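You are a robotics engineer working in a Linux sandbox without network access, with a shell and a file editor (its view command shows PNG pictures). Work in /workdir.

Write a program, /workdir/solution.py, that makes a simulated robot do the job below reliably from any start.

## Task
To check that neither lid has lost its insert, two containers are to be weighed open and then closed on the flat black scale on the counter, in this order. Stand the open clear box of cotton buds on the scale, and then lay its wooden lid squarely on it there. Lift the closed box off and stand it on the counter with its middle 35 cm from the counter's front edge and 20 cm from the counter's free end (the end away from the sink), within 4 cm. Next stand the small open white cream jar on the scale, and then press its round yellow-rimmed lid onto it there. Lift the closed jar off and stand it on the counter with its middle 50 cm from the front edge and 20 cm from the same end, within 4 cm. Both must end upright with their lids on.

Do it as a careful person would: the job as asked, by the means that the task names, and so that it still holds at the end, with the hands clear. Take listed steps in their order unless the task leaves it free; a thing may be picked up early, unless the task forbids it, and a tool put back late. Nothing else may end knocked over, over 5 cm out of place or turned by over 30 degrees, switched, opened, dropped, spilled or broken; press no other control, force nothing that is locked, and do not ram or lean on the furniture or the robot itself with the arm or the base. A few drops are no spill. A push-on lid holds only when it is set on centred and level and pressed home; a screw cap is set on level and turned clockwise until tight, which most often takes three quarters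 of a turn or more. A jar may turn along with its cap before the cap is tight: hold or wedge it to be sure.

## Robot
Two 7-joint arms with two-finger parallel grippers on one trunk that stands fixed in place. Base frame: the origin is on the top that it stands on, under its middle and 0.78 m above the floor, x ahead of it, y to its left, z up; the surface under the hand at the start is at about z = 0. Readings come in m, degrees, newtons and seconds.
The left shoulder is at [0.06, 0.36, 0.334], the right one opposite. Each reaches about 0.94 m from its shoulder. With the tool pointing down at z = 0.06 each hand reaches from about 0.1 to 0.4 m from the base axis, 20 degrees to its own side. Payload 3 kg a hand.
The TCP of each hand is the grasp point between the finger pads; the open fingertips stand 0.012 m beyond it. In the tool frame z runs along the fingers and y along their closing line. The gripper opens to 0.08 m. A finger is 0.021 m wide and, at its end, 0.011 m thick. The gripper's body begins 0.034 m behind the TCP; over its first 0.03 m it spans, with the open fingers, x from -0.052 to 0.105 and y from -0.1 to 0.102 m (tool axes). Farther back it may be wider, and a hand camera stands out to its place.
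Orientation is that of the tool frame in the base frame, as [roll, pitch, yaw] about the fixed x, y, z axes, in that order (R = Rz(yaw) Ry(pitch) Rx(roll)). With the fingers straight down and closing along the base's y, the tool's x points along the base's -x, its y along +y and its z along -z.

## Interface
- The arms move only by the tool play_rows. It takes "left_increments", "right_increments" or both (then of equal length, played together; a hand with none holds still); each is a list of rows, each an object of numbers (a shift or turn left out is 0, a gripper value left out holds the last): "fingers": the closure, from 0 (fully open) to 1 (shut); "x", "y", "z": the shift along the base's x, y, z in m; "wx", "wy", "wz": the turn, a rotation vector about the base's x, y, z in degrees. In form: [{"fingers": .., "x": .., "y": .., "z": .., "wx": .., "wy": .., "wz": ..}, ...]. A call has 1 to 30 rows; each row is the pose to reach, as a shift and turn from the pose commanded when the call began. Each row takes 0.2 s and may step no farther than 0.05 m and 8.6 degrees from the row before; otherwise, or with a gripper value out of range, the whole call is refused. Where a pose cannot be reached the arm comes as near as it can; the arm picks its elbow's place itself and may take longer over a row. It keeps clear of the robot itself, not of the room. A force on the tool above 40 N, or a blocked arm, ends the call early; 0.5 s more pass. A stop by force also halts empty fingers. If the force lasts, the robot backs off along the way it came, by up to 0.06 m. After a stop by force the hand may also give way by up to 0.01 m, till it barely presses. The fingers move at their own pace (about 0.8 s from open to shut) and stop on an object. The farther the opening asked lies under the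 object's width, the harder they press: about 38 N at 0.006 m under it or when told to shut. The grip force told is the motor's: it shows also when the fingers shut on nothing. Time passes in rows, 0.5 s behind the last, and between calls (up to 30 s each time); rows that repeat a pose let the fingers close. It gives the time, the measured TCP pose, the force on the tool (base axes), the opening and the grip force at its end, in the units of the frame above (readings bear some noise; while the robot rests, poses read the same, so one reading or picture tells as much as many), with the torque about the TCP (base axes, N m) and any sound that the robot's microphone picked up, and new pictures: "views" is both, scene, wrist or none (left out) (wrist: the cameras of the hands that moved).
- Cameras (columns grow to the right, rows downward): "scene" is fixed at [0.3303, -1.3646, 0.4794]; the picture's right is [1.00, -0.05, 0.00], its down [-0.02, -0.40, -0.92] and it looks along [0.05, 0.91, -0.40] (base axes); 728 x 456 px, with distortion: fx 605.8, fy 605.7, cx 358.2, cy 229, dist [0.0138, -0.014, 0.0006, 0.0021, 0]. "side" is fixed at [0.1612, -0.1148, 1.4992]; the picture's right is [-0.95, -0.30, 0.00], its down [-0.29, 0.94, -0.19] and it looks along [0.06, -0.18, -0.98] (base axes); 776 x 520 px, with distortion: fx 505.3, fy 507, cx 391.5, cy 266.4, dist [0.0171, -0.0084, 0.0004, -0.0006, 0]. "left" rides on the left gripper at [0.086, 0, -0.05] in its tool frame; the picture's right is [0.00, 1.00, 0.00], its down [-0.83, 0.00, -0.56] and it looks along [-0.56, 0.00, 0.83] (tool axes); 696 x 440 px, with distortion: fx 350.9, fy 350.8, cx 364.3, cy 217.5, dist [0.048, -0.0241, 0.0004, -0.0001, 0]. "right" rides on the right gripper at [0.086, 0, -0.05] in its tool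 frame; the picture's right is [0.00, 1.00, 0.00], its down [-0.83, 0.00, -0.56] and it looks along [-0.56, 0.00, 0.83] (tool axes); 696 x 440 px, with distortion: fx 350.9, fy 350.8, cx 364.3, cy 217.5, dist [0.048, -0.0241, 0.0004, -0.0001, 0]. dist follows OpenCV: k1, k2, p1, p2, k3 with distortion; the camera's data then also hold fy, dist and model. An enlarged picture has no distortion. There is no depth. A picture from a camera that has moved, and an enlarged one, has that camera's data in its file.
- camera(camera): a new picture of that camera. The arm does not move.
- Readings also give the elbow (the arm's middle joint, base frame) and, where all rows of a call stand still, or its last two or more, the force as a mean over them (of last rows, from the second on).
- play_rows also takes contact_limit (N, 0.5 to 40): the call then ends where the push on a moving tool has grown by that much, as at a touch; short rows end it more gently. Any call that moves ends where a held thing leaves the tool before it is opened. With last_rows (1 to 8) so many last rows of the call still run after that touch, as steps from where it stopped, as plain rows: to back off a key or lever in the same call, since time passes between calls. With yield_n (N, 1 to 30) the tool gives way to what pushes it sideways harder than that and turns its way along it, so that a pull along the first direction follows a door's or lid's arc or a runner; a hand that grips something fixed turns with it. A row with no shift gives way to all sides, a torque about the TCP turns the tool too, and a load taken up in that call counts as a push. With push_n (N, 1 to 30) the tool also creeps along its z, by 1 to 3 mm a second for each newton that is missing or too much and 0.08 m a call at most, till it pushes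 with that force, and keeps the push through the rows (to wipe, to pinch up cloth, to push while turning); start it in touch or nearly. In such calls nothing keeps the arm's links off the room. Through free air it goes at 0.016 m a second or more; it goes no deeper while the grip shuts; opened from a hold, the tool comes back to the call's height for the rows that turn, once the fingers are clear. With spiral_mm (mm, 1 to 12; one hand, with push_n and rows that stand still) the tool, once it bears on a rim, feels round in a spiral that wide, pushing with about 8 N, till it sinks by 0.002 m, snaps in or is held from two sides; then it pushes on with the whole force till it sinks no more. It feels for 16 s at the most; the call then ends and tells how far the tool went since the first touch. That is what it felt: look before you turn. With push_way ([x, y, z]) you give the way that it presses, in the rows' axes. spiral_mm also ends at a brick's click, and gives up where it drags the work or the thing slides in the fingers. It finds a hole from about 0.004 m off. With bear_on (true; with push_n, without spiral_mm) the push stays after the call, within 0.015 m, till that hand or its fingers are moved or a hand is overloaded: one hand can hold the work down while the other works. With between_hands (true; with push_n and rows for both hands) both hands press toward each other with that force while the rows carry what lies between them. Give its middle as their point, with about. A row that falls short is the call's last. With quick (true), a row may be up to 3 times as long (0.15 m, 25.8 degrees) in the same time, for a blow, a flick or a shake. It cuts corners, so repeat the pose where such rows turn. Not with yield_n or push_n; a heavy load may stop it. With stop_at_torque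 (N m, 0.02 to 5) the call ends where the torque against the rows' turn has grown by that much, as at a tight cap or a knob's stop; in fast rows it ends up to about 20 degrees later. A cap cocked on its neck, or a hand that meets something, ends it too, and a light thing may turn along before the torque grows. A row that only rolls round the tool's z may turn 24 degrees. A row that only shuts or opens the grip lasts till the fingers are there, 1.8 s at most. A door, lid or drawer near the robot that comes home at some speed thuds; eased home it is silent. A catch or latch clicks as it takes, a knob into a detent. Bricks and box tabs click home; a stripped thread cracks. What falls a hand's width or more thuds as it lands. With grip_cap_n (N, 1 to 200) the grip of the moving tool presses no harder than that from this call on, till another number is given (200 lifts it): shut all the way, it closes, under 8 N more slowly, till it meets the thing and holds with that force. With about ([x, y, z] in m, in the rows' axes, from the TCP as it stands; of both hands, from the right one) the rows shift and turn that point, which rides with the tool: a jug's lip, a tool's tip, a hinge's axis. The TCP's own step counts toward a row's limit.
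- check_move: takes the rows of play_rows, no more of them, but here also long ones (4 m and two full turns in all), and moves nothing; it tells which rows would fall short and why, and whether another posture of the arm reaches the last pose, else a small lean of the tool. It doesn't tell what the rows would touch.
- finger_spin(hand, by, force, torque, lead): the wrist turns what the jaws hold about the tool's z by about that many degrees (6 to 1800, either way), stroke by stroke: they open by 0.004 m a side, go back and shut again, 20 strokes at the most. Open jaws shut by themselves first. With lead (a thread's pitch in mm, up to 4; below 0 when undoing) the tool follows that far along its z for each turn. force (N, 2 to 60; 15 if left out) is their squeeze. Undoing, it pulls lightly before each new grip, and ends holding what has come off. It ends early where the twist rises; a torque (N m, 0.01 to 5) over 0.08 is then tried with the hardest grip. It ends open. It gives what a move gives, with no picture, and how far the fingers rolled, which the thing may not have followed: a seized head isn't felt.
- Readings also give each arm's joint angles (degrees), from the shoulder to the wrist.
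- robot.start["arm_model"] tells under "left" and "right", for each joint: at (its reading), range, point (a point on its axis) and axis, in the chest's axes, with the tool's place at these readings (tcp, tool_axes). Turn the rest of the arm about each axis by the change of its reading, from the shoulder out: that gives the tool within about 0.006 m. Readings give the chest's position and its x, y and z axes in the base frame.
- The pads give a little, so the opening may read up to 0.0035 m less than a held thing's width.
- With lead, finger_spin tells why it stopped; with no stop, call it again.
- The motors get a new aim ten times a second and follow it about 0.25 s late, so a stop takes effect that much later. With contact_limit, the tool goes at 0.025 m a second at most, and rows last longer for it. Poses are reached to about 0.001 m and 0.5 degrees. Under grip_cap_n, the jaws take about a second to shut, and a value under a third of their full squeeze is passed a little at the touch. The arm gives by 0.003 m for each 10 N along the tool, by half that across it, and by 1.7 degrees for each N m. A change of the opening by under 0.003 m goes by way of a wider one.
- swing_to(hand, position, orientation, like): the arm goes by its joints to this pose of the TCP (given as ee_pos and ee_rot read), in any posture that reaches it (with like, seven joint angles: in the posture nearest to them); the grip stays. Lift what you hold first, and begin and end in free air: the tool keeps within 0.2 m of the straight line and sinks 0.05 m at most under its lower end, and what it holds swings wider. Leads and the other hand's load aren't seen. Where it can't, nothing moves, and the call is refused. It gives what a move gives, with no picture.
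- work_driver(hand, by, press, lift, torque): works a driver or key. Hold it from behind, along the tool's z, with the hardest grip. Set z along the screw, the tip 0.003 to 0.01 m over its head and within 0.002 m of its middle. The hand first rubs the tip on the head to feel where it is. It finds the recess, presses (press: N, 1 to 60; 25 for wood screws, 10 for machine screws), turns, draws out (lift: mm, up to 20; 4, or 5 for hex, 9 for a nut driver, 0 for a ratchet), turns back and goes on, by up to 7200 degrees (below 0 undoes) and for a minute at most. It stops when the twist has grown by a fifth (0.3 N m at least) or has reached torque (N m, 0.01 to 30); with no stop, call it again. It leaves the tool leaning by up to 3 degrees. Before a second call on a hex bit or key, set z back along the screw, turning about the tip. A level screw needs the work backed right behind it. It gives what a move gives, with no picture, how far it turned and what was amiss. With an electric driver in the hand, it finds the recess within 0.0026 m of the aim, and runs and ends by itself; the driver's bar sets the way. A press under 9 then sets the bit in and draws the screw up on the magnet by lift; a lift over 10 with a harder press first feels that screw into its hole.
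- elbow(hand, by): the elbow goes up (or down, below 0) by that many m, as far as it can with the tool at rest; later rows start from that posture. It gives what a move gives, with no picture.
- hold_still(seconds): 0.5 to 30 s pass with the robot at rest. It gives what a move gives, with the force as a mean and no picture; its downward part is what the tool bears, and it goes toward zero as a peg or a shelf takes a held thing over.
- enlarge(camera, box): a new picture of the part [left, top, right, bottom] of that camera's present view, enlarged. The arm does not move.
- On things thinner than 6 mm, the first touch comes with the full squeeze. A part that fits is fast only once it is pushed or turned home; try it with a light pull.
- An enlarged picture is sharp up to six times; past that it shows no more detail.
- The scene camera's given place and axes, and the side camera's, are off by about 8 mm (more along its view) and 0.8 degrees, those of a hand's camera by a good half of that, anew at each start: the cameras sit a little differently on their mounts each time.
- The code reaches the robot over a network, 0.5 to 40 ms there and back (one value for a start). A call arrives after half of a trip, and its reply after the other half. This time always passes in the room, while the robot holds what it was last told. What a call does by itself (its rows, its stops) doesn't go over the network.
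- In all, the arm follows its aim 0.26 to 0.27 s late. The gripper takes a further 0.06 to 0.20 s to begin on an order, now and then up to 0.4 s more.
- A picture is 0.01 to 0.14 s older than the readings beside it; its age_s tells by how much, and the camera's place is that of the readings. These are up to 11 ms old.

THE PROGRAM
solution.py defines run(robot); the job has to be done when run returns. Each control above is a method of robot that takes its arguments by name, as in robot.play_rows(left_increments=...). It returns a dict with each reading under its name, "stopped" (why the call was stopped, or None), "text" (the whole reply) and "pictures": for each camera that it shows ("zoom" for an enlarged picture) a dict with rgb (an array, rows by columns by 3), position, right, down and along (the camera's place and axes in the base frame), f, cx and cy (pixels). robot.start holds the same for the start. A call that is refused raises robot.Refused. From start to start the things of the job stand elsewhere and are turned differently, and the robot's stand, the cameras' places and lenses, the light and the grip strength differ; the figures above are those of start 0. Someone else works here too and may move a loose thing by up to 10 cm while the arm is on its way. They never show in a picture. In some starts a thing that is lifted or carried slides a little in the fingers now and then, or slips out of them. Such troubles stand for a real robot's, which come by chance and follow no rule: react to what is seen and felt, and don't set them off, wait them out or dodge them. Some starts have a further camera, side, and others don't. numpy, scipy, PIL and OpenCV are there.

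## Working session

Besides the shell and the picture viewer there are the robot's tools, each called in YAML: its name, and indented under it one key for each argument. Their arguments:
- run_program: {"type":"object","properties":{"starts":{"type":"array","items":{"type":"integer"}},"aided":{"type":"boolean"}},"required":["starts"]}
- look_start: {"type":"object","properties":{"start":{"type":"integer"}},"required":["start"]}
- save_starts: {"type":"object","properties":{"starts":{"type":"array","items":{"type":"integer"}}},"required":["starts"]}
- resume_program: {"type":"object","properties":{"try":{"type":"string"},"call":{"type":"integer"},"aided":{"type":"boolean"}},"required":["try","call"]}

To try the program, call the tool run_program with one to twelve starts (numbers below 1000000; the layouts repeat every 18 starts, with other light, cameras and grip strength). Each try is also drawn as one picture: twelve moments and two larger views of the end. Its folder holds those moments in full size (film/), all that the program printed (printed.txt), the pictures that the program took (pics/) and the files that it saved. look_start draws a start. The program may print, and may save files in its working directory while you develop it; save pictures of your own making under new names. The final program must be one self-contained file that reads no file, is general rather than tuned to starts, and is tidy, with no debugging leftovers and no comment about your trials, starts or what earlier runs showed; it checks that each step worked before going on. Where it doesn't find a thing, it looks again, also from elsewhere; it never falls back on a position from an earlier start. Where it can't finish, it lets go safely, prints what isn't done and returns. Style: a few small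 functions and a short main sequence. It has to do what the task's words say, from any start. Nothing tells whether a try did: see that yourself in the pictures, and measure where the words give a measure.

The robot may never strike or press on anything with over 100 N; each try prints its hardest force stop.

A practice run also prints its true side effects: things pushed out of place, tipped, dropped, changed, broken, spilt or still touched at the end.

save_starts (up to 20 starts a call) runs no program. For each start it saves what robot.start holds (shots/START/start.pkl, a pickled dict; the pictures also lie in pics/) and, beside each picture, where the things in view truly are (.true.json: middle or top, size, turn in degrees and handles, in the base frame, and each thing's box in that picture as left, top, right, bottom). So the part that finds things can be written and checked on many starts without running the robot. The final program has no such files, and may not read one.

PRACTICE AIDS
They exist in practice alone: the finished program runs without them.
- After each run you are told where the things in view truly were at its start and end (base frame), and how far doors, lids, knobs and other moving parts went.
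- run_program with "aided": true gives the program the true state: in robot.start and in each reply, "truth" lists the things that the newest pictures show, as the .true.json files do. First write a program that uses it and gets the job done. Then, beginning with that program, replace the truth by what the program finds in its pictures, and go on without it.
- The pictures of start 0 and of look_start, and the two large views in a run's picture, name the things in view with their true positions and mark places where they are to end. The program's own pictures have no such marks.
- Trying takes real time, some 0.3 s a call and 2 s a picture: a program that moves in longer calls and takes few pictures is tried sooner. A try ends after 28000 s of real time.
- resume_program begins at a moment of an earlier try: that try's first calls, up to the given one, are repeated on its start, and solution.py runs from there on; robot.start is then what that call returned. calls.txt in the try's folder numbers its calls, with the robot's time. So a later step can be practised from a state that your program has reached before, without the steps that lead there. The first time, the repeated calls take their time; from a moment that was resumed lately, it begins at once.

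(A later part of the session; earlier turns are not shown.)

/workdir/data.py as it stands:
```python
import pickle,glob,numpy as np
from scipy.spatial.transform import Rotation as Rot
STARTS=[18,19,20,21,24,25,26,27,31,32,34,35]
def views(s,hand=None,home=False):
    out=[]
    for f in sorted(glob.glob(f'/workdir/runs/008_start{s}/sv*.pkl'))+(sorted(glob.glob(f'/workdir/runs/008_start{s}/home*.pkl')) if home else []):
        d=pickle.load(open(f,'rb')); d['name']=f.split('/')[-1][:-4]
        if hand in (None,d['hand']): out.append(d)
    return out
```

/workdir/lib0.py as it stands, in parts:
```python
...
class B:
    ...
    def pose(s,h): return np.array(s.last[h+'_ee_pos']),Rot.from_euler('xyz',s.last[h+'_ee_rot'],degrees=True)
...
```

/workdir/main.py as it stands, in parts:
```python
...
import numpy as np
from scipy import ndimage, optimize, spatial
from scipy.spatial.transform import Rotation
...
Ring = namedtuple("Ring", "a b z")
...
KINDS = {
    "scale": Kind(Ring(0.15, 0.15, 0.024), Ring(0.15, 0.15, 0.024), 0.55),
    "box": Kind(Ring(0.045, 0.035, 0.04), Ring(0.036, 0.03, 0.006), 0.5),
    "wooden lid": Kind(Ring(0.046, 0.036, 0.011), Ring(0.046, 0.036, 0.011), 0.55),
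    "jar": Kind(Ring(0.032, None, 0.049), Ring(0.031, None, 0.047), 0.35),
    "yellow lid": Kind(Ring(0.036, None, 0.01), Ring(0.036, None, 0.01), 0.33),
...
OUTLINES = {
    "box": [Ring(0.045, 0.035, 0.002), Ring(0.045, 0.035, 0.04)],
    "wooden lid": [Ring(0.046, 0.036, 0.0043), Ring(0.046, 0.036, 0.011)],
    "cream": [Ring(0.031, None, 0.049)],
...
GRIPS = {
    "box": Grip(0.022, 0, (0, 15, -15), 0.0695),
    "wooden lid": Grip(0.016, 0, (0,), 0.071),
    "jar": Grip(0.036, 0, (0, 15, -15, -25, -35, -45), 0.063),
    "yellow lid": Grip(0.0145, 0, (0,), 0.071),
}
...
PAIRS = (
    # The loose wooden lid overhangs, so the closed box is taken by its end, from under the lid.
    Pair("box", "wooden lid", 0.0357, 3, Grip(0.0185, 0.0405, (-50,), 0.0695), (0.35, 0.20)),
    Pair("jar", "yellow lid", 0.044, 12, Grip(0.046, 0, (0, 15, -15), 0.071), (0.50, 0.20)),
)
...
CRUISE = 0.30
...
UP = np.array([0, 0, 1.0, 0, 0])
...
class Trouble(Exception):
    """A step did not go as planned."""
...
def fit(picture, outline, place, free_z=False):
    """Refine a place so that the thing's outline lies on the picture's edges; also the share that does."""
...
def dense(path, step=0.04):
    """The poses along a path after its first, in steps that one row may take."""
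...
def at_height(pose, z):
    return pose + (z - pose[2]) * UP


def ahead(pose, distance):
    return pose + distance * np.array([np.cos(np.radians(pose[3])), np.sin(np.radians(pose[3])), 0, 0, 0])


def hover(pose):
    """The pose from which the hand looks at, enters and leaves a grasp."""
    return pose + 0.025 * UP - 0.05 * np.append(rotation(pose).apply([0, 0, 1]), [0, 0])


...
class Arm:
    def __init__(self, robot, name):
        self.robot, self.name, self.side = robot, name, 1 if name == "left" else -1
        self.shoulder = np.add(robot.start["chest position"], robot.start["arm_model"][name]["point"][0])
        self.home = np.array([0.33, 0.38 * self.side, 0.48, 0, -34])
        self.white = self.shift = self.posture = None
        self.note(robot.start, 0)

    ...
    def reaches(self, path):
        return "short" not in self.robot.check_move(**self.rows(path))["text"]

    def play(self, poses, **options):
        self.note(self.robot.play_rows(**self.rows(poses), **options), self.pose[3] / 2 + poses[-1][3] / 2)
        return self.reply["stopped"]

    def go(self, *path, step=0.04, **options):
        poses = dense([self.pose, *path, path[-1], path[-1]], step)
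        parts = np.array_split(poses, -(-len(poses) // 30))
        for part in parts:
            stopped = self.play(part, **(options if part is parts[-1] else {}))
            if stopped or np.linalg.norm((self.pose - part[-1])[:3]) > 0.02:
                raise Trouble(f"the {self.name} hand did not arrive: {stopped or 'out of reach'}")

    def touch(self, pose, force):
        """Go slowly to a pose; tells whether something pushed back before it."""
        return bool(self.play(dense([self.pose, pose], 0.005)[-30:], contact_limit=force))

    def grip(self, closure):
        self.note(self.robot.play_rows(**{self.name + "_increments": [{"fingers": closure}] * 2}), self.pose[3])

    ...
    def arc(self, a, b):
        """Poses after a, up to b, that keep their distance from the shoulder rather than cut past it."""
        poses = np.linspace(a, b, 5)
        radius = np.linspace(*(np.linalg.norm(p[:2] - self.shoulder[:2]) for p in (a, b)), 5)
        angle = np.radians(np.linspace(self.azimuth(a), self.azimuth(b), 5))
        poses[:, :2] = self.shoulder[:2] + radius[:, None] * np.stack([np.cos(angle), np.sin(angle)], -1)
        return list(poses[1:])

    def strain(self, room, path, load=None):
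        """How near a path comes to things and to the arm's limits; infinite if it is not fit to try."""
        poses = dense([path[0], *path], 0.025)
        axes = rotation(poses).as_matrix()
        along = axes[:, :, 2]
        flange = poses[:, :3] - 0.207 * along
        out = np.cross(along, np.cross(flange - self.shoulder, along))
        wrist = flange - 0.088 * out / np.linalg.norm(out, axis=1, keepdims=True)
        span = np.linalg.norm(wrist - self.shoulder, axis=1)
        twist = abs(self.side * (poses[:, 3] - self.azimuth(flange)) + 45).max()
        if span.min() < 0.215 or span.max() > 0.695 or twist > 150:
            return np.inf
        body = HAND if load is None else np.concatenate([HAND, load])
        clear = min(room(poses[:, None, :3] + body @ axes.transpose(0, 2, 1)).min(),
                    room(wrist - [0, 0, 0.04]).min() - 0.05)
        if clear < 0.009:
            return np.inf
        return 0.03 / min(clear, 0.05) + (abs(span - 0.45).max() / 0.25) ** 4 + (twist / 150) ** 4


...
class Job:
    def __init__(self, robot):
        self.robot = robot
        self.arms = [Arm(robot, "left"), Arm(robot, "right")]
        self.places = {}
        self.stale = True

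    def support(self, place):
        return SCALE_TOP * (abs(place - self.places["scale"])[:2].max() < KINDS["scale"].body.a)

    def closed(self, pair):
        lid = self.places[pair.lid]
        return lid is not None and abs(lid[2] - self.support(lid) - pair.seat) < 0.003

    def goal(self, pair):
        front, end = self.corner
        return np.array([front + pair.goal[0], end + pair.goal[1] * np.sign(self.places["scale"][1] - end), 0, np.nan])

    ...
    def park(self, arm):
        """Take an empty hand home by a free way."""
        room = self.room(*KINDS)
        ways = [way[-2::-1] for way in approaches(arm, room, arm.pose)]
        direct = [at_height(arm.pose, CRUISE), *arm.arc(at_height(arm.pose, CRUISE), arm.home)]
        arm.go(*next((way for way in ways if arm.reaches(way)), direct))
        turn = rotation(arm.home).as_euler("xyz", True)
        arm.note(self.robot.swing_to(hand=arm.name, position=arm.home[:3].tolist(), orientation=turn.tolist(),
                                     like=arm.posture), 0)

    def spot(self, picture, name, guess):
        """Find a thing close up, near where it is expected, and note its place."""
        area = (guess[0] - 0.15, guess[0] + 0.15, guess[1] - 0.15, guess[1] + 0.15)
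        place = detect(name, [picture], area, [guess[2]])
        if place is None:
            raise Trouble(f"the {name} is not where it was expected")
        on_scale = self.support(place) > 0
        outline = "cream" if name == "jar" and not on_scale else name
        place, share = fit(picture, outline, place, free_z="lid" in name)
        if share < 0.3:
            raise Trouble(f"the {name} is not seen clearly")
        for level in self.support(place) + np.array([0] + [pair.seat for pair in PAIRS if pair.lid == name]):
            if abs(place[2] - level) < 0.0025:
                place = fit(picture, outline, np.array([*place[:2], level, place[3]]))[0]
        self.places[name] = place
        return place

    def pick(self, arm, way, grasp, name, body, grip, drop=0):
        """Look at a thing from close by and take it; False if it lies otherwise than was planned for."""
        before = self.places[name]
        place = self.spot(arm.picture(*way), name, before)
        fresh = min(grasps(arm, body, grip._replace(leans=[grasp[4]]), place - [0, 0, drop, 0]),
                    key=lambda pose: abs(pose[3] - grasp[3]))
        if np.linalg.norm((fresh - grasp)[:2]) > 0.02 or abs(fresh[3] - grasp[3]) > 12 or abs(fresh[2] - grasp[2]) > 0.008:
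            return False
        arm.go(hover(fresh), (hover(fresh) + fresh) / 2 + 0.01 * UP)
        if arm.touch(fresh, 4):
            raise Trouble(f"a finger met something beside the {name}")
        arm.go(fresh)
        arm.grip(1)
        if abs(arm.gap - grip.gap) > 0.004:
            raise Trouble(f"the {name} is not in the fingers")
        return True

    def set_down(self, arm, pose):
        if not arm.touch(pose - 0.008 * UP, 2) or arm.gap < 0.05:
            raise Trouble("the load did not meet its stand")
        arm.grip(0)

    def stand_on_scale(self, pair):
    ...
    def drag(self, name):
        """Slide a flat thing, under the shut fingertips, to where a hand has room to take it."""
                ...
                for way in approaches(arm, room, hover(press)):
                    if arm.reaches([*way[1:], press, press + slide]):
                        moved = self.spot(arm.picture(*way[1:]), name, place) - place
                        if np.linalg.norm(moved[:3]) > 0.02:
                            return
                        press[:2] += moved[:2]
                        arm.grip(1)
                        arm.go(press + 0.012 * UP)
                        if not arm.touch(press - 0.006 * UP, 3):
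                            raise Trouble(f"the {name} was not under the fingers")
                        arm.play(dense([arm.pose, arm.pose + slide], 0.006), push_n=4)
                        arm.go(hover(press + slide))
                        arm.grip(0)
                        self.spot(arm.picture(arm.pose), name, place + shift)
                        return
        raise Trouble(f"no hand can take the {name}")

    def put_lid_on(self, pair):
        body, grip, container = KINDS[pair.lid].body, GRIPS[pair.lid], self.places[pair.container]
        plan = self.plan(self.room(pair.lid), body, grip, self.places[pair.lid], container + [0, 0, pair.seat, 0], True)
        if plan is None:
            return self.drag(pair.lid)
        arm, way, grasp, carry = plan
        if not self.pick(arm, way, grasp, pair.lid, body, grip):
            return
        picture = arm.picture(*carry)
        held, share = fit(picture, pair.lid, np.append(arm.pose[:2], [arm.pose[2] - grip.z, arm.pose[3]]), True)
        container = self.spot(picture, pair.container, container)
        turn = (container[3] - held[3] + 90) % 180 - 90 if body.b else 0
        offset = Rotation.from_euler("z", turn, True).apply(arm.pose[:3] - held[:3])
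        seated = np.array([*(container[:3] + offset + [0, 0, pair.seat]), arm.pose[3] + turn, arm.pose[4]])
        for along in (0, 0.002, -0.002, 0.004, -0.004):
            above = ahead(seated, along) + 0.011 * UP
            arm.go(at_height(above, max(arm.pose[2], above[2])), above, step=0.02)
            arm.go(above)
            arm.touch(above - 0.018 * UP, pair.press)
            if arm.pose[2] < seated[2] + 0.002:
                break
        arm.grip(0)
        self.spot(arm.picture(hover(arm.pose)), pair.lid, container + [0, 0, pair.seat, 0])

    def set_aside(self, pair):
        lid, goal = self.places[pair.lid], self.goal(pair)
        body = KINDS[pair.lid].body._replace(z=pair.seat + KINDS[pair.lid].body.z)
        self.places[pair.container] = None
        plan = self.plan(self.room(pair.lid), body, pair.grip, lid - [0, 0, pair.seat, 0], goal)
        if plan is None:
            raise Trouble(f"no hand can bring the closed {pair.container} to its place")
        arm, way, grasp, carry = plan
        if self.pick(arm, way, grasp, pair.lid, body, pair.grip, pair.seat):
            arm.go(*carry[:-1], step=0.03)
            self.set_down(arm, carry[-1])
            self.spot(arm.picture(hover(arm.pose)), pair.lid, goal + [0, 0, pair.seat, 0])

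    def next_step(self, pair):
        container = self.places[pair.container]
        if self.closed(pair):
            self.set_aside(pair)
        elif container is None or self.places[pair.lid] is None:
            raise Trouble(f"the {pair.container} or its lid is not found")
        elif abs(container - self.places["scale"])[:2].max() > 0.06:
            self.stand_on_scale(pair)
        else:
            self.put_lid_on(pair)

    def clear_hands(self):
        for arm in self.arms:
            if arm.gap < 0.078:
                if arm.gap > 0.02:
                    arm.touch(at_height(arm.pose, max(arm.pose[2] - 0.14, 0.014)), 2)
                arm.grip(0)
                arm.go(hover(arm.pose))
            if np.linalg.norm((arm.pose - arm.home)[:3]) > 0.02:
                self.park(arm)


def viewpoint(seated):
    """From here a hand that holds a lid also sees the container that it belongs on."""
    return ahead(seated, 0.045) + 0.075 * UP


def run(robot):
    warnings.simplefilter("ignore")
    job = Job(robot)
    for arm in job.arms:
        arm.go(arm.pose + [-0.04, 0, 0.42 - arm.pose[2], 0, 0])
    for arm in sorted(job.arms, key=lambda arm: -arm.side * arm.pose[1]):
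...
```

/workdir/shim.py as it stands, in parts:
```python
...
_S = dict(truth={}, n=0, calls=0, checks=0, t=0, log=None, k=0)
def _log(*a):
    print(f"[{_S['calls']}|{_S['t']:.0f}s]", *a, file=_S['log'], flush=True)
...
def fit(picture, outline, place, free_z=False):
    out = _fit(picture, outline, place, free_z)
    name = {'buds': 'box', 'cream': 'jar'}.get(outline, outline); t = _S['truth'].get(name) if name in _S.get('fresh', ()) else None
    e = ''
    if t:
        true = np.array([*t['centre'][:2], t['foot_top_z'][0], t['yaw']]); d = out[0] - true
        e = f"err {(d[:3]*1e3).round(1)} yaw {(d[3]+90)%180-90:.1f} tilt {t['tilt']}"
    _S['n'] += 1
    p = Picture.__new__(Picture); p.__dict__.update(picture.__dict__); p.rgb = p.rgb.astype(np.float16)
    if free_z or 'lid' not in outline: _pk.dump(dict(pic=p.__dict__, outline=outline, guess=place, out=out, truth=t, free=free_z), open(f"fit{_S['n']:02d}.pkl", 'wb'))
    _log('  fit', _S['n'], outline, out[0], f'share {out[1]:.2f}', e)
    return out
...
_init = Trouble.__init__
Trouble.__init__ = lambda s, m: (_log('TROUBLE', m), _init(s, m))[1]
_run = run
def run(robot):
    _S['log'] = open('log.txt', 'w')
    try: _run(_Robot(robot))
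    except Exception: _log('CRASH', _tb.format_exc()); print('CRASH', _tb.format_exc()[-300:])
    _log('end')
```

View /workdir/v/m.png

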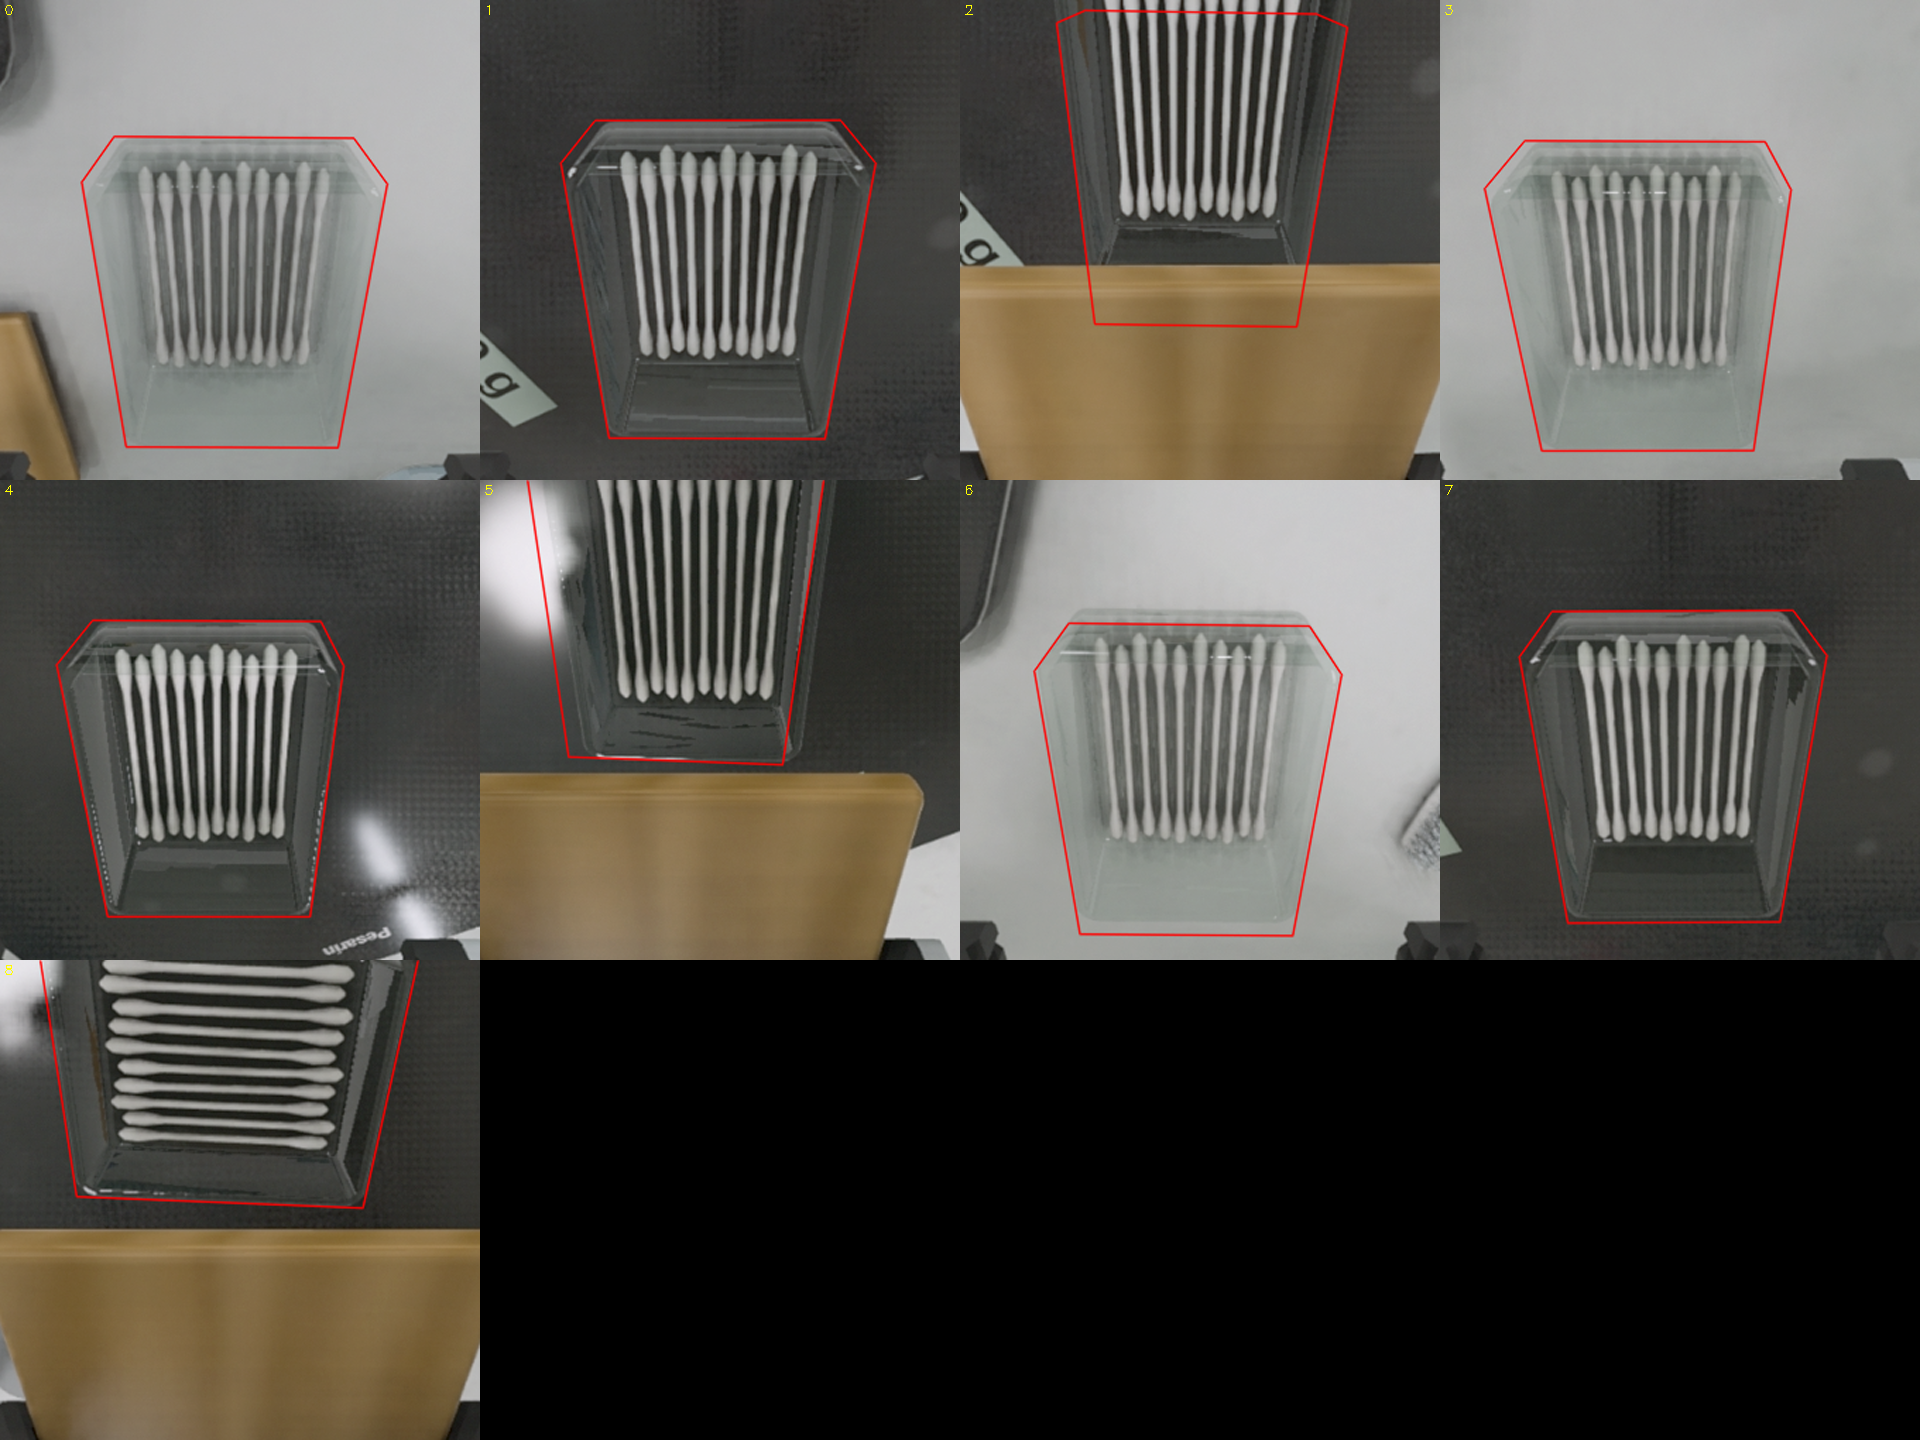

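```bash
cd /workdir; python - <<'E'
s=open('main.py').read()
def rep(a,b,c=1):
    global s
    assert s.count(a)>=1,a
    s=s.replace(a,b)
def cut(a,b,new):
    global s
    i=s.index(a); j=s.index(b,i) if b else len(s); s=s[:i]+new+s[j:]
rep('"box": [Ring(0.045, 0.035, 0.002), Ring(0.045, 0.035, 0.04)]','"box": [Ring(0.0443, 0.0344, 0.002), Ring(0.0443, 0.0344, 0.04)]')
rep('[Ring(0.046, 0.036, 0.0043), Ring(0.046, 0.036, 0.011)]','[Ring(0.0453, 0.0353, 0.0043), Ring(0.0453, 0.0353, 0.011)]')
rep('Ring(0.036, 0.03, 0.006), 0.5)','Ring(0.036, 0.03, 0.006), 0.55)')
rep('0.0357, 3,','0.0357, 4,')
rep('from scipy import ndimage, optimize, spatial','from scipy import ndimage, spatial')
cut('    def touch(self','    def grip(self','''    def touch(self, pose, force=4):
        """Go slowly toward a pose; tells whether something stopped the hand, twice at the same place."""
        for _ in range(4):
            start = self.pose
            if not self.play(dense([start, pose], 0.005)[-30:], contact_limit=force):
                return False
            if np.linalg.norm((self.pose - start)[:3]) < 0.001:
                break
        return True

''')
rep('''    def strain(self''','''    def over(self, pose):
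        """The way from here to above a pose, at a height that clears everything on the counter."""
        start = at_height(self.pose, max(self.pose[2], CRUISE))
        return [start, *self.arc(start, at_height(pose, max(pose[2], CRUISE)))]

    def strain(self''')
rep("self.white = self.shift = self.posture = None","self.white = self.shift = self.posture = self.origin = None")
rep("        self.stale = True\n\n    def support","        self.shut = set()\n        self.stale = True\n\n    def support")
cut('    def closed(self','    def goal(','''    def covered(self, pair):
        lid = self.places[pair.lid]
        return lid is not None and lid[2] - self.support(lid) > pair.seat - 0.01

    def closed(self, pair):
        return pair.container in self.shut and self.covered(pair)

''')
rep('''        direct = [at_height(arm.pose, CRUISE), *arm.arc(at_height(arm.pose, CRUISE), arm.home)]
        arm.go(*next((way for way in ways if arm.reaches(way)), direct))''','''        arm.go(*next((way for way in ways if arm.reaches(way)), arm.over(arm.home)))''')
cut('        for level in self.support(place)','        self.places[name] = place','''        for level in self.support(place) + np.array([0] + [pair.seat for pair in PAIRS if pair.lid == name]):
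            if 0 < abs(place[2] - level) < 0.006:
                place = fit(picture, outline, np.array([*place[:2], level, place[3]]))[0]
''')
rep("arm.touch(fresh, 4)","arm.touch(fresh)")
rep("        arm.grip(1)\n        if abs(arm.gap","        arm.grip(1)\n        arm.origin = arm.pose\n        if abs(arm.gap")
rep("arm.touch(pose - 0.008 * UP, 2)","arm.touch(pose - 0.008 * UP)")
rep("arm.touch(press - 0.006 * UP, 3)","arm.touch(press - 0.006 * UP)")
cut('    def put_lid_on(','    def set_aside(','''    def put_lid_on(self, pair):
        body, grip, container = KINDS[pair.lid].body, GRIPS[pair.lid], self.places[pair.container]
        room = self.room(pair.lid, pair.container if self.covered(pair) else None)
        plan = self.plan(room, body, grip, self.places[pair.lid], container + [0, 0, pair.seat, 0], True)
        if plan is None:
            return self.drag(pair.lid)
        arm, way, grasp, carry = plan
        if not self.covered(pair):
            # Measure the container with the camera and heading that will bring the lid, so that errors cancel.
            look = np.array([*container[:2], container[2] + 0.1, *carry[-1][3:]])
            container = self.spot(arm.picture(*arm.over(look), look), pair.container, container)
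            if np.linalg.norm(container[:2] - look[:2]) > 0.02:
                return
            way = [*arm.over(way[-2]), *way[-2:]]
        if not self.pick(arm, way, grasp, pair.lid, body, grip):
            return
        above_lid = arm.pose[2] - self.places[pair.lid][2]
        picture = arm.picture(*carry)
        held = np.array([*arm.pose[:2], arm.pose[2] - above_lid, arm.pose[3]])
        slid = fit(picture, pair.lid, held, True)[0]
        held = slid if abs(slid[2] - held[2]) > 0.002 else fit(picture, pair.lid, held)[0]
        if np.linalg.norm((self.spot(picture, pair.container, container) - container)[:2]) > 0.008:
            container = self.places[pair.container]
        turn = (container[3] - held[3] + 90) % 180 - 90 if body.b else 0
        offset = Rotation.from_euler("z", turn, True).apply(arm.pose[:3] - held[:3])
        self.seat(arm, pair, np.array([*(container[:3] + offset + [0, 0, pair.seat]), arm.pose[3] + turn, 0]))
        arm.grip(0)
        self.shut.add(pair.container)
        self.spot(arm.picture(hover(arm.pose)), pair.lid, container + [0, 0, pair.seat, 0])

    def seat(self, arm, pair, seated):
        """Press the held lid on, shifting it a little until it sinks to its seat."""
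        for along in (0, 0.002, -0.002, 0.004, -0.004):
            above = ahead(seated, along) + 0.012 * UP
            arm.go(at_height(arm.pose, max(above[2], arm.pose[2] - 0.08)), above, step=0.03)
            arm.go(above)
            if arm.touch(above - 0.02 * UP, pair.press) and abs(arm.pose[2] - seated[2]) < 0.002:
                return
        raise Trouble(f"the {pair.lid} does not go on")

''')
cut('    def next_step(','def viewpoint(','''    def next_step(self, pair):
        lid = self.places[pair.lid]
        if self.closed(pair):
            return self.set_aside(pair)
        self.shut.discard(pair.container)
        if self.covered(pair):
            self.places[pair.container] = np.array([*lid[:2], self.support(lid), lid[3]])
        container = self.places[pair.container]
        if container is None or lid is None:
            raise Trouble(f"the {pair.container} or its lid is not found")
        if abs(container - self.places["scale"])[:2].max() > 0.06 and not self.covered(pair):
            self.stand_on_scale(pair)
        else:
            self.put_lid_on(pair)

    def clear_hands(self):
        """Put back whatever is still held, and take the hands home."""
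        for arm in self.arms:
            if 0.02 < arm.gap < 0.078:
                if np.linalg.norm((arm.pose - arm.origin)[:2]) > 0.01:
                    top = at_height(arm.pose, max(arm.pose[2], arm.origin[2]) + 0.03)
                    arm.go(top, *arm.arc(top, at_height(arm.origin, top[2])))
                arm.touch(arm.origin - 0.003 * UP)
                arm.grip(0)
            if np.linalg.norm((arm.pose - arm.home)[:3]) > 0.02:
                if arm.pose[2] < 0.1:
                    arm.go(hover(arm.pose))
                arm.grip(0)
                self.park(arm)


''')
rep("return ahead(seated, 0.045) + 0.075 * UP","return ahead(seated, 0.025) + 0.14 * UP")
open('main.py','w').write(s)
s=open('shim.py').read()
s=s.replace("Trouble.__init__ = lambda s, m: (_log('TROUBLE', m), _init(s, m))[1]","""def _tr(s, m):
    _log('TROUBLE', m); _init(s, m); _S['tr'] = _S.get('tr', 0) + 1
    if _S['tr'] > _MAXT: raise RuntimeError('too many troubles')
_MAXT = 1
Trouble.__init__ = _tr""").replace("print('CRASH', _tb.format_exc()[-300:])","print('CRASH', _tb.format_exc()[-100:])")
s=s.replace("if free_z or 'lid' not in outline: _pk","_pk")
open('shim.py','w').write(s)
E
cat main.py shim.py > solution.py; python t7.py | cut -c1-190 | head -4
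```

```text
18 15 sc0 [2. 6.] corner [12.  2.] wall 0.71 {'sca': (8.0, 2.0, 0.0), 'box': (4.0, 0.0, 0.0), 'woo': (3.0, 0.0, 0.0), 'jar': (4.0, 0.0, 0.0), 'yel': (4.0, 0.0, 0.0)}
19 16 sc0 [-2. 10.] corner [ 5. -3.] wall 0.71 {'sca': (1.0, -2.0, 0.0), 'box': (3.0, -1.0, 0.0), 'woo': (1.0, -2.0, 0.0), 'jar': (2.0, 2.0, 0.0), 'yel': (-1.0, -2.0, 0.0)}
20 17 sc0 [  6. -14.] corner [13. -6.] wall 0.71 {'sca': (9.0, -6.0, 0.0), 'box': (7.0, -6.0, 0.0), 'woo': (4.0, -6.0, 0.0), 'jar': (6.0, -5.0, 0.0), 'yel': (3.0, -6.0, 0.0)}
21 15 sc0 [ 2. -2.] corner [ 9. -3.] wall 0.71 {'sca': (5.0, -2.0, 0.0), 'box': (3.0, -3.0, 0.0), 'woo': (2.0, -3.0, 0.0), 'jar': (4.0, -4.0, 0.0), 'yel': (1.0, -2.0, 0.0)}
```

run_program:
  starts: [23,36,37,39]
  aided: true

```text
start 23: the program ran to its end; ended at 278 s after 126 calls; force stops 0; side effects: cotton bud lid was dropped, not set down; picture: runs/010_start23/film.png
truly, at the start (base frame, m): cotton bud box middle [0.475, 0.16, 0.02], turned 0.0 degrees; bathroom scale pan top [0.27, -0.022, 0.024], turned 0.0 degrees; cotton bud box lid middle [0.537, 0.054, 0.006], turned -177.0 degrees; bathroom counter top [0.32, 0.335, 0.0], turned 0.0 degrees; body butter jar middle [0.265, 0.18, 0.025], turned -133.0 degrees; conditioner bottle flip lid middle [0.61, -0.21, 0.2], turned to -0.0 degrees (shut 0.0, open 150.0); lid middle [0.61, 0.26, 0.202], turned -90.0 degrees; conditioner bottle middle [0.61, -0.21, 0.097], turned -90.0 degrees; mouthwash bottle middle [0.61, 0.26, 0.107], turned -90.0 degrees; succulent middle [0.635, -0.41, 0.053], turned -90.0 degrees; cotton bud middle [0.475, 0.186, 0.006], turned 0.0 degrees; cotton bud middle [0.477, 0.174, 0.006], turned 0.0 degrees; cotton bud middle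 [0.473, 0.18, 0.006], turned 0.0 degrees; cotton bud middle [0.475, 0.169, 0.006], turned 0.0 degrees; cotton bud middle [0.473, 0.163, 0.006], turned 0.0 degrees; cotton bud middle [0.477, 0.157, 0.006], turned 0.0 degrees
truly, at the end (base frame, m): cotton bud box middle [0.274, -0.045, 0.044], turned 1.0 degrees; bathroom scale pan top [0.27, -0.022, 0.024], turned 0.0 degrees; cotton bud box lid middle [0.369, -0.029, 0.03], turned -174.0 degrees; bathroom counter top [0.32, 0.335, 0.0], turned 0.0 degrees; body butter jar middle [0.265, 0.18, 0.025], turned -133.0 degrees; cotton bud middle [0.276, -0.03, 0.03], turned 1.0 degrees; cotton bud middle [0.276, -0.048, 0.03], turned 1.0 degrees; cotton bud middle [0.274, -0.036, 0.03], turned 2.0 degrees; cotton bud middle [0.274, -0.018, 0.03], turned 1.0 degrees; cotton bud middle [0.275, -0.054, 0.03], turned 1.0 degrees; cotton bud middle [0.273, -0.042, 0.03], turned 1.0 degrees; cotton bud middle [0.272, -0.024, 0.03], turned 1.0 degrees; cotton bud middle [0.276, -0.065, 0.03], turned 2.0 degrees; cotton bud middle [0.273, -0.059, 0.03], turned 1.0 degrees; cotton bud middle [0.275, -0.071, 0.03], turned 1.0 degrees; bathroom scale middle [0.27, -0.04, 0.012], turned 0.0 degrees
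truly, parts that move: conditioner bottle flip lid turns from 0 (shut) to 150 (open) degrees: -0 at the start, -0 to -0 on the way, -0 at the end; soap pump slides from 0 (shut) to 16 (open) mm: -0 at the start, -0 to -0 on the way, -0 at the end; tilting mirror glass turns from 0 (shut) to 40 (open) degrees: 0 at the start, 0 to 0 on the way, 0 at the end
the wooden lid does not go on
CRASH ')
                         ^^^^^^^^^^^^^^^^^^^^^^^^^^^^^^^^^^^^^^^
RuntimeError: too many troubles

start 36: the program ran to its end; ended at 385 s after 180 calls; force stops 1, the hardest at 44 N; side effects: cream jar/cap is still touched; picture: runs/010_start36/film.png
truly, at the start (base frame, m): cotton bud box middle [0.472, -0.376, 0.02], turned -174.0 degrees; bathroom scale pan top [0.27, -0.572, 0.024], turned 0.0 degrees; cotton bud box lid middle [0.625, -0.608, 0.006], turned -57.0 degrees; bathroom counter top [0.32, -0.215, 0.0], turned 0.0 degrees; body butter jar middle [0.138, -0.136, 0.025], turned 95.0 degrees; tilting mirror glass middle [0.6, 0.03, 0.19], turned to 0.0 degrees (shut 0.0, open 40.0); soap pump middle [0.414, -0.08, 0.165], slid to -0.0 (shut 0.0, open 0.016); soap pump collar middle [0.43, -0.08, 0.076], turned 0.0 degrees; soap dispenser middle [0.43, -0.08, 0.068], turned 0.0 degrees; cotton bud middle [0.474, -0.402, 0.006], turned -175.0 degrees; cotton bud middle [0.476, -0.396, 0.006], turned -175.0 degrees; cotton bud middle [0.472, -0.391, 0.006], turned -174.0 degrees; cotton bud middle [0.473, -0.385, 0.006], turned -174.0 degrees; cotton bud middle [0.474, -0.379, 0.006], turned -174.0 degrees; cotton bud middle [0.47, -0.373, 0.006], turned -175.0 degrees; cotton bud middle [0.471, -0.367, 0.006], turned -175.0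 degrees
truly, at the end (base frame, m): cotton bud box middle [0.289, -0.846, 0.02], turned -135.0 degrees; bathroom scale pan top [0.27, -0.572, 0.024], turned 0.0 degrees; cotton bud box lid middle [0.287, -0.846, 0.042], turned -136.0 degrees; bathroom counter top [0.32, -0.215, 0.0], turned 0.0 degrees; body butter jar middle [0.271, -0.585, 0.049], turned 112.0 degrees; lid middle [0.271, -0.585, 0.072], turned 3.0 degrees; bathroom scale middle [0.27, -0.59, 0.012], turned 0.0 degrees; cotton bud middle [0.268, -0.83, 0.006], turned -137.0 degrees; cotton bud middle [0.272, -0.834, 0.006], turned -137.0 degrees; cotton bud middle [0.277, -0.839, 0.006], turned -137.0 degrees; cotton bud middle [0.28, -0.844, 0.006], turned -138.0 degrees; cotton bud middle [0.284, -0.847, 0.006], turned -138.0 degrees; cotton bud middle [0.289, -0.852, 0.006], turned -138.0 degrees; cotton bud middle [0.293, -0.856, 0.006], turned -138.0 degrees; cotton bud middle [0.297, -0.86, 0.006], turned -138.0 degrees; cotton bud middle [0.302, -0.865, 0.006], turned -137.0 degrees
truly, parts that move: tilting mirror glass turns from 0 (shut) to 40 (open) degrees: 0 at the start, 0 to 0 on the way, 0 at the end; soap pump slides from 0 (shut) to 16 (open) mm: -0 at the start, -0 to -0 on the way, -0 at the end; conditioner bottle flip lid turns from 0 (shut) to 150 (open) degrees: -0 at the start, -0 to -0 on the way, -0 at the end; hair dryer switch slides from 0 (shut) to 12 (open) mm: -0 at the start, -0 to -0 on the way, -0 at the end; ceiling light switch turns from -7 (shut) to 7 (open) degrees: 7 at the start, 7 to 7 on the way, 7 at the end; mirror light switch turns from -7 (shut) to 7 (open) degrees: 7 at the start, 7 to 7 on the way, 7 at the end; toothbrush button slides from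 0 (shut) to 2 (open) mm: -0 at the start, -0 to -0 on the way, -0 at the end; right upper drawer slides from 0 (shut) to 410 (open) mm: 0 at the start, 0 to 0 on the way, 0 at the end
the wooden lid is not in the fingers
CRASH ')
                         ^^^^^^^^^^^^^^^^^^^^^^^^^^^^^^^^^^^^^^^
RuntimeError: too many troubles

start 37: the program ran to its end; ended at 293 s after 195 calls; force stops 0; side effects: cream jar was dragged, not carried; picture: runs/010_start37/film.png
truly, at the start (base frame, m): cotton bud box middle [0.426, 0.226, 0.02], turned -157.0 degrees; bathroom scale pan top [0.27, 0.028, 0.024], turned 0.0 degrees; cotton bud box lid middle [0.5, 0.092, 0.006], turned -108.0 degrees; body butter jar middle [0.017, 0.18, 0.025], turned -167.0 degrees; lid middle [0.61, 0.31, 0.202], turned -90.0 degrees; conditioner bottle flip lid middle [0.61, -0.16, 0.2], turned to -0.0 degrees (shut 0.0, open 150.0); mouthwash bottle middle [0.61, 0.31, 0.107], turned -90.0 degrees; conditioner bottle middle [0.61, -0.16, 0.097], turned -90.0 degrees; toothpaste tube middle [0.63, 0.45, 0.083], turned -90.0 degrees; tumbler middle [0.5, 0.4, 0.046], turned -90.0 degrees; soap pump middle [0.414, 0.52, 0.165], slid to -0.0 (shut 0.0, open 0.016); succulent middle [0.635, -0.36, 0.053], turned -90.0 degrees; soap pump collar middle [0.43, 0.52, 0.076], turned 0.0 degrees; lid middle [0.51, -0.06, 0.005], turned 0.0 degrees; cotton bud middle [0.422, 0.24, 0.006], turned -157.0 degrees; tilting mirror glass middle [0.6, 0.63, 0.19], turned to 0.0 degrees (shut 0.0, open 40.0)
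truly, at the end (base frame, m): cotton bud box middle [0.285, -0.249, 0.02], turned 136.0 degrees; bathroom scale pan top [0.27, 0.028, 0.024], turned 0.0 degrees; cotton bud box lid middle [0.285, -0.25, 0.042], turned 135.0 degrees; body butter jar middle [-0.02, 0.111, 0.025], turned -173.0 degrees; soap pump middle [0.414, 0.52, 0.165], slid to -0.0 (shut 0.0, open 0.016); lid middle [0.61, 0.31, 0.202], turned -90.0 degrees; soap pump collar middle [0.43, 0.52, 0.076], turned 0.0 degrees
truly, parts that move: conditioner bottle flip lid turns from 0 (shut) to 150 (open) degrees: -0 at the start, -0 to -0 on the way, -0 at the end; soap pump slides from 0 (shut) to 16 (open) mm: -0 at the start, -0 to -0 on the way, -0 at the end; tilting mirror glass turns from 0 (shut) to 40 (open) degrees: 0 at the start, 0 to 0 on the way, 0 at the end; right upper drawer slides from 0 (shut) to 410 (open) mm: 0 at the start, 0 to 0 on the way, 0 at the end; right lower drawer slides from 0 (shut) to 410 (open) mm: 0 at the start, 0 to 0 on the way, 0 at the end
the jar is not in the fingers
CRASH ')
                         ^^^^^^^^^^^^^^^^^^^^^^^^^^^^^^^^^^^^^^^
RuntimeError: too many troubles

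start 39: the program ran to its end; ended at 331 s after 162 calls; force stops 0; side effects: cream jar/cap is still touched; picture: runs/010_start39/film.png
truly, at the start (base frame, m): cotton bud box middle [0.475, -0.49, 0.02], turned 0.0 degrees; bathroom scale pan top [0.27, -0.672, 0.024], turned 0.0 degrees; cotton bud box lid middle [0.631, -0.677, 0.006], turned 164.0 degrees; bathroom counter top [0.32, -0.315, 0.0], turned 0.0 degrees; body butter jar middle [0.111, -0.226, 0.025], turned -30.0 degrees; tilting mirror glass middle [0.6, -0.07, 0.19], turned to 0.0 degrees (shut 0.0, open 40.0); soap pump middle [0.414, -0.18, 0.165], slid to -0.0 (shut 0.0, open 0.016); soap pump collar middle [0.43, -0.18, 0.076], turned 0.0 degrees; stand mirror middle [0.6, -0.07, 0.097], turned 0.0 degrees; soap dispenser middle [0.43, -0.18, 0.068], turned 0.0 degrees; lid middle [0.61, -0.39, 0.202], turned -90.0 degrees; toothpaste tube middle [0.63, -0.25, 0.083], turned -90.0 degrees; cotton bud middle [0.473, -0.504, 0.006], turned 0.0 degrees; cotton bud middle [0.475, -0.516, 0.006], turned 0.0 degrees; cotton bud middle [0.477, -0.51, 0.006], turned 0.0 degrees; cotton bud middle [0.475, -0.499, 0.006], turned 0.0 degrees
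truly, at the end (base frame, m): cotton bud box middle [0.289, -0.945, 0.02], turned 30.0 degrees; bathroom scale pan top [0.27, -0.672, 0.024], turned 0.0 degrees; cotton bud box lid middle [0.29, -0.944, 0.042], turned -150.0 degrees; body butter jar middle [0.27, -0.684, 0.049], turned -46.0 degrees; lid middle [0.27, -0.684, 0.072], turned 1.0 degrees; bathroom scale middle [0.27, -0.69, 0.012], turned 0.0 degrees; ceiling light switch middle [0.51, 0.509, 0.427], turned to 7.0 degrees (shut -7.0, open 7.0); cotton bud middle [0.276, -0.922, 0.006], turned 30.0 degrees; cotton bud middle [0.277, -0.928, 0.006], turned 30.0 degrees; cotton bud middle [0.283, -0.931, 0.006], turned 31.0 degrees; cotton bud middle [0.285, -0.937, 0.006], turned 31.0 degrees; mirror light switch middle [0.56, 0.509, 0.427], turned to 7.0 degrees (shut -7.0, open 7.0); cotton bud middle [0.286, -0.943, 0.006], turned 30.0 degrees; cotton bud middle [0.292, -0.947, 0.006], turned 30.0 degrees; cotton bud middle [0.293, -0.952, 0.006], turned 30.0 degrees; cotton bud middle [0.295, -0.958, 0.006], turned 30.0 degrees
truly, parts that move: tilting mirror glass turns from 0 (shut) to 40 (open) degrees: 0 at the start, 0 to 0 on the way, 0 at the end; soap pump slides from 0 (shut) to 16 (open) mm: -0 at the start, -0 to -0 on the way, -0 at the end; conditioner bottle flip lid turns from 0 (shut) to 150 (open) degrees: -0 at the start, -0 to -0 on the way, -0 at the end; left upper drawer slides from 0 (shut) to 410 (open) mm: 0 at the start, 0 to 0 on the way, 0 at the end; right upper drawer slides from 0 (shut) to 410 (open) mm: 0 at the start, 0 to 0 on the way, 0 at the end; hair dryer switch slides from 0 (shut) to 12 (open) mm: -0 at the start, -0 to -0 on the way, -0 at the end; left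 lower drawer slides from 0 (shut) to 410 (open) mm: 0 at the start, 0 to 0 on the way, 0 at the end; ceiling light switch turns from -7 (shut) to 7 (open) degrees: 7 at the start, 7 to 7 on the way, 7 at the end
the jar is not where it was expected
CRASH ')
                         ^^^^^^^^^^^^^^^^^^^^^^^^^^^^^^^^^^^^^^^
RuntimeError: too many troubles
```

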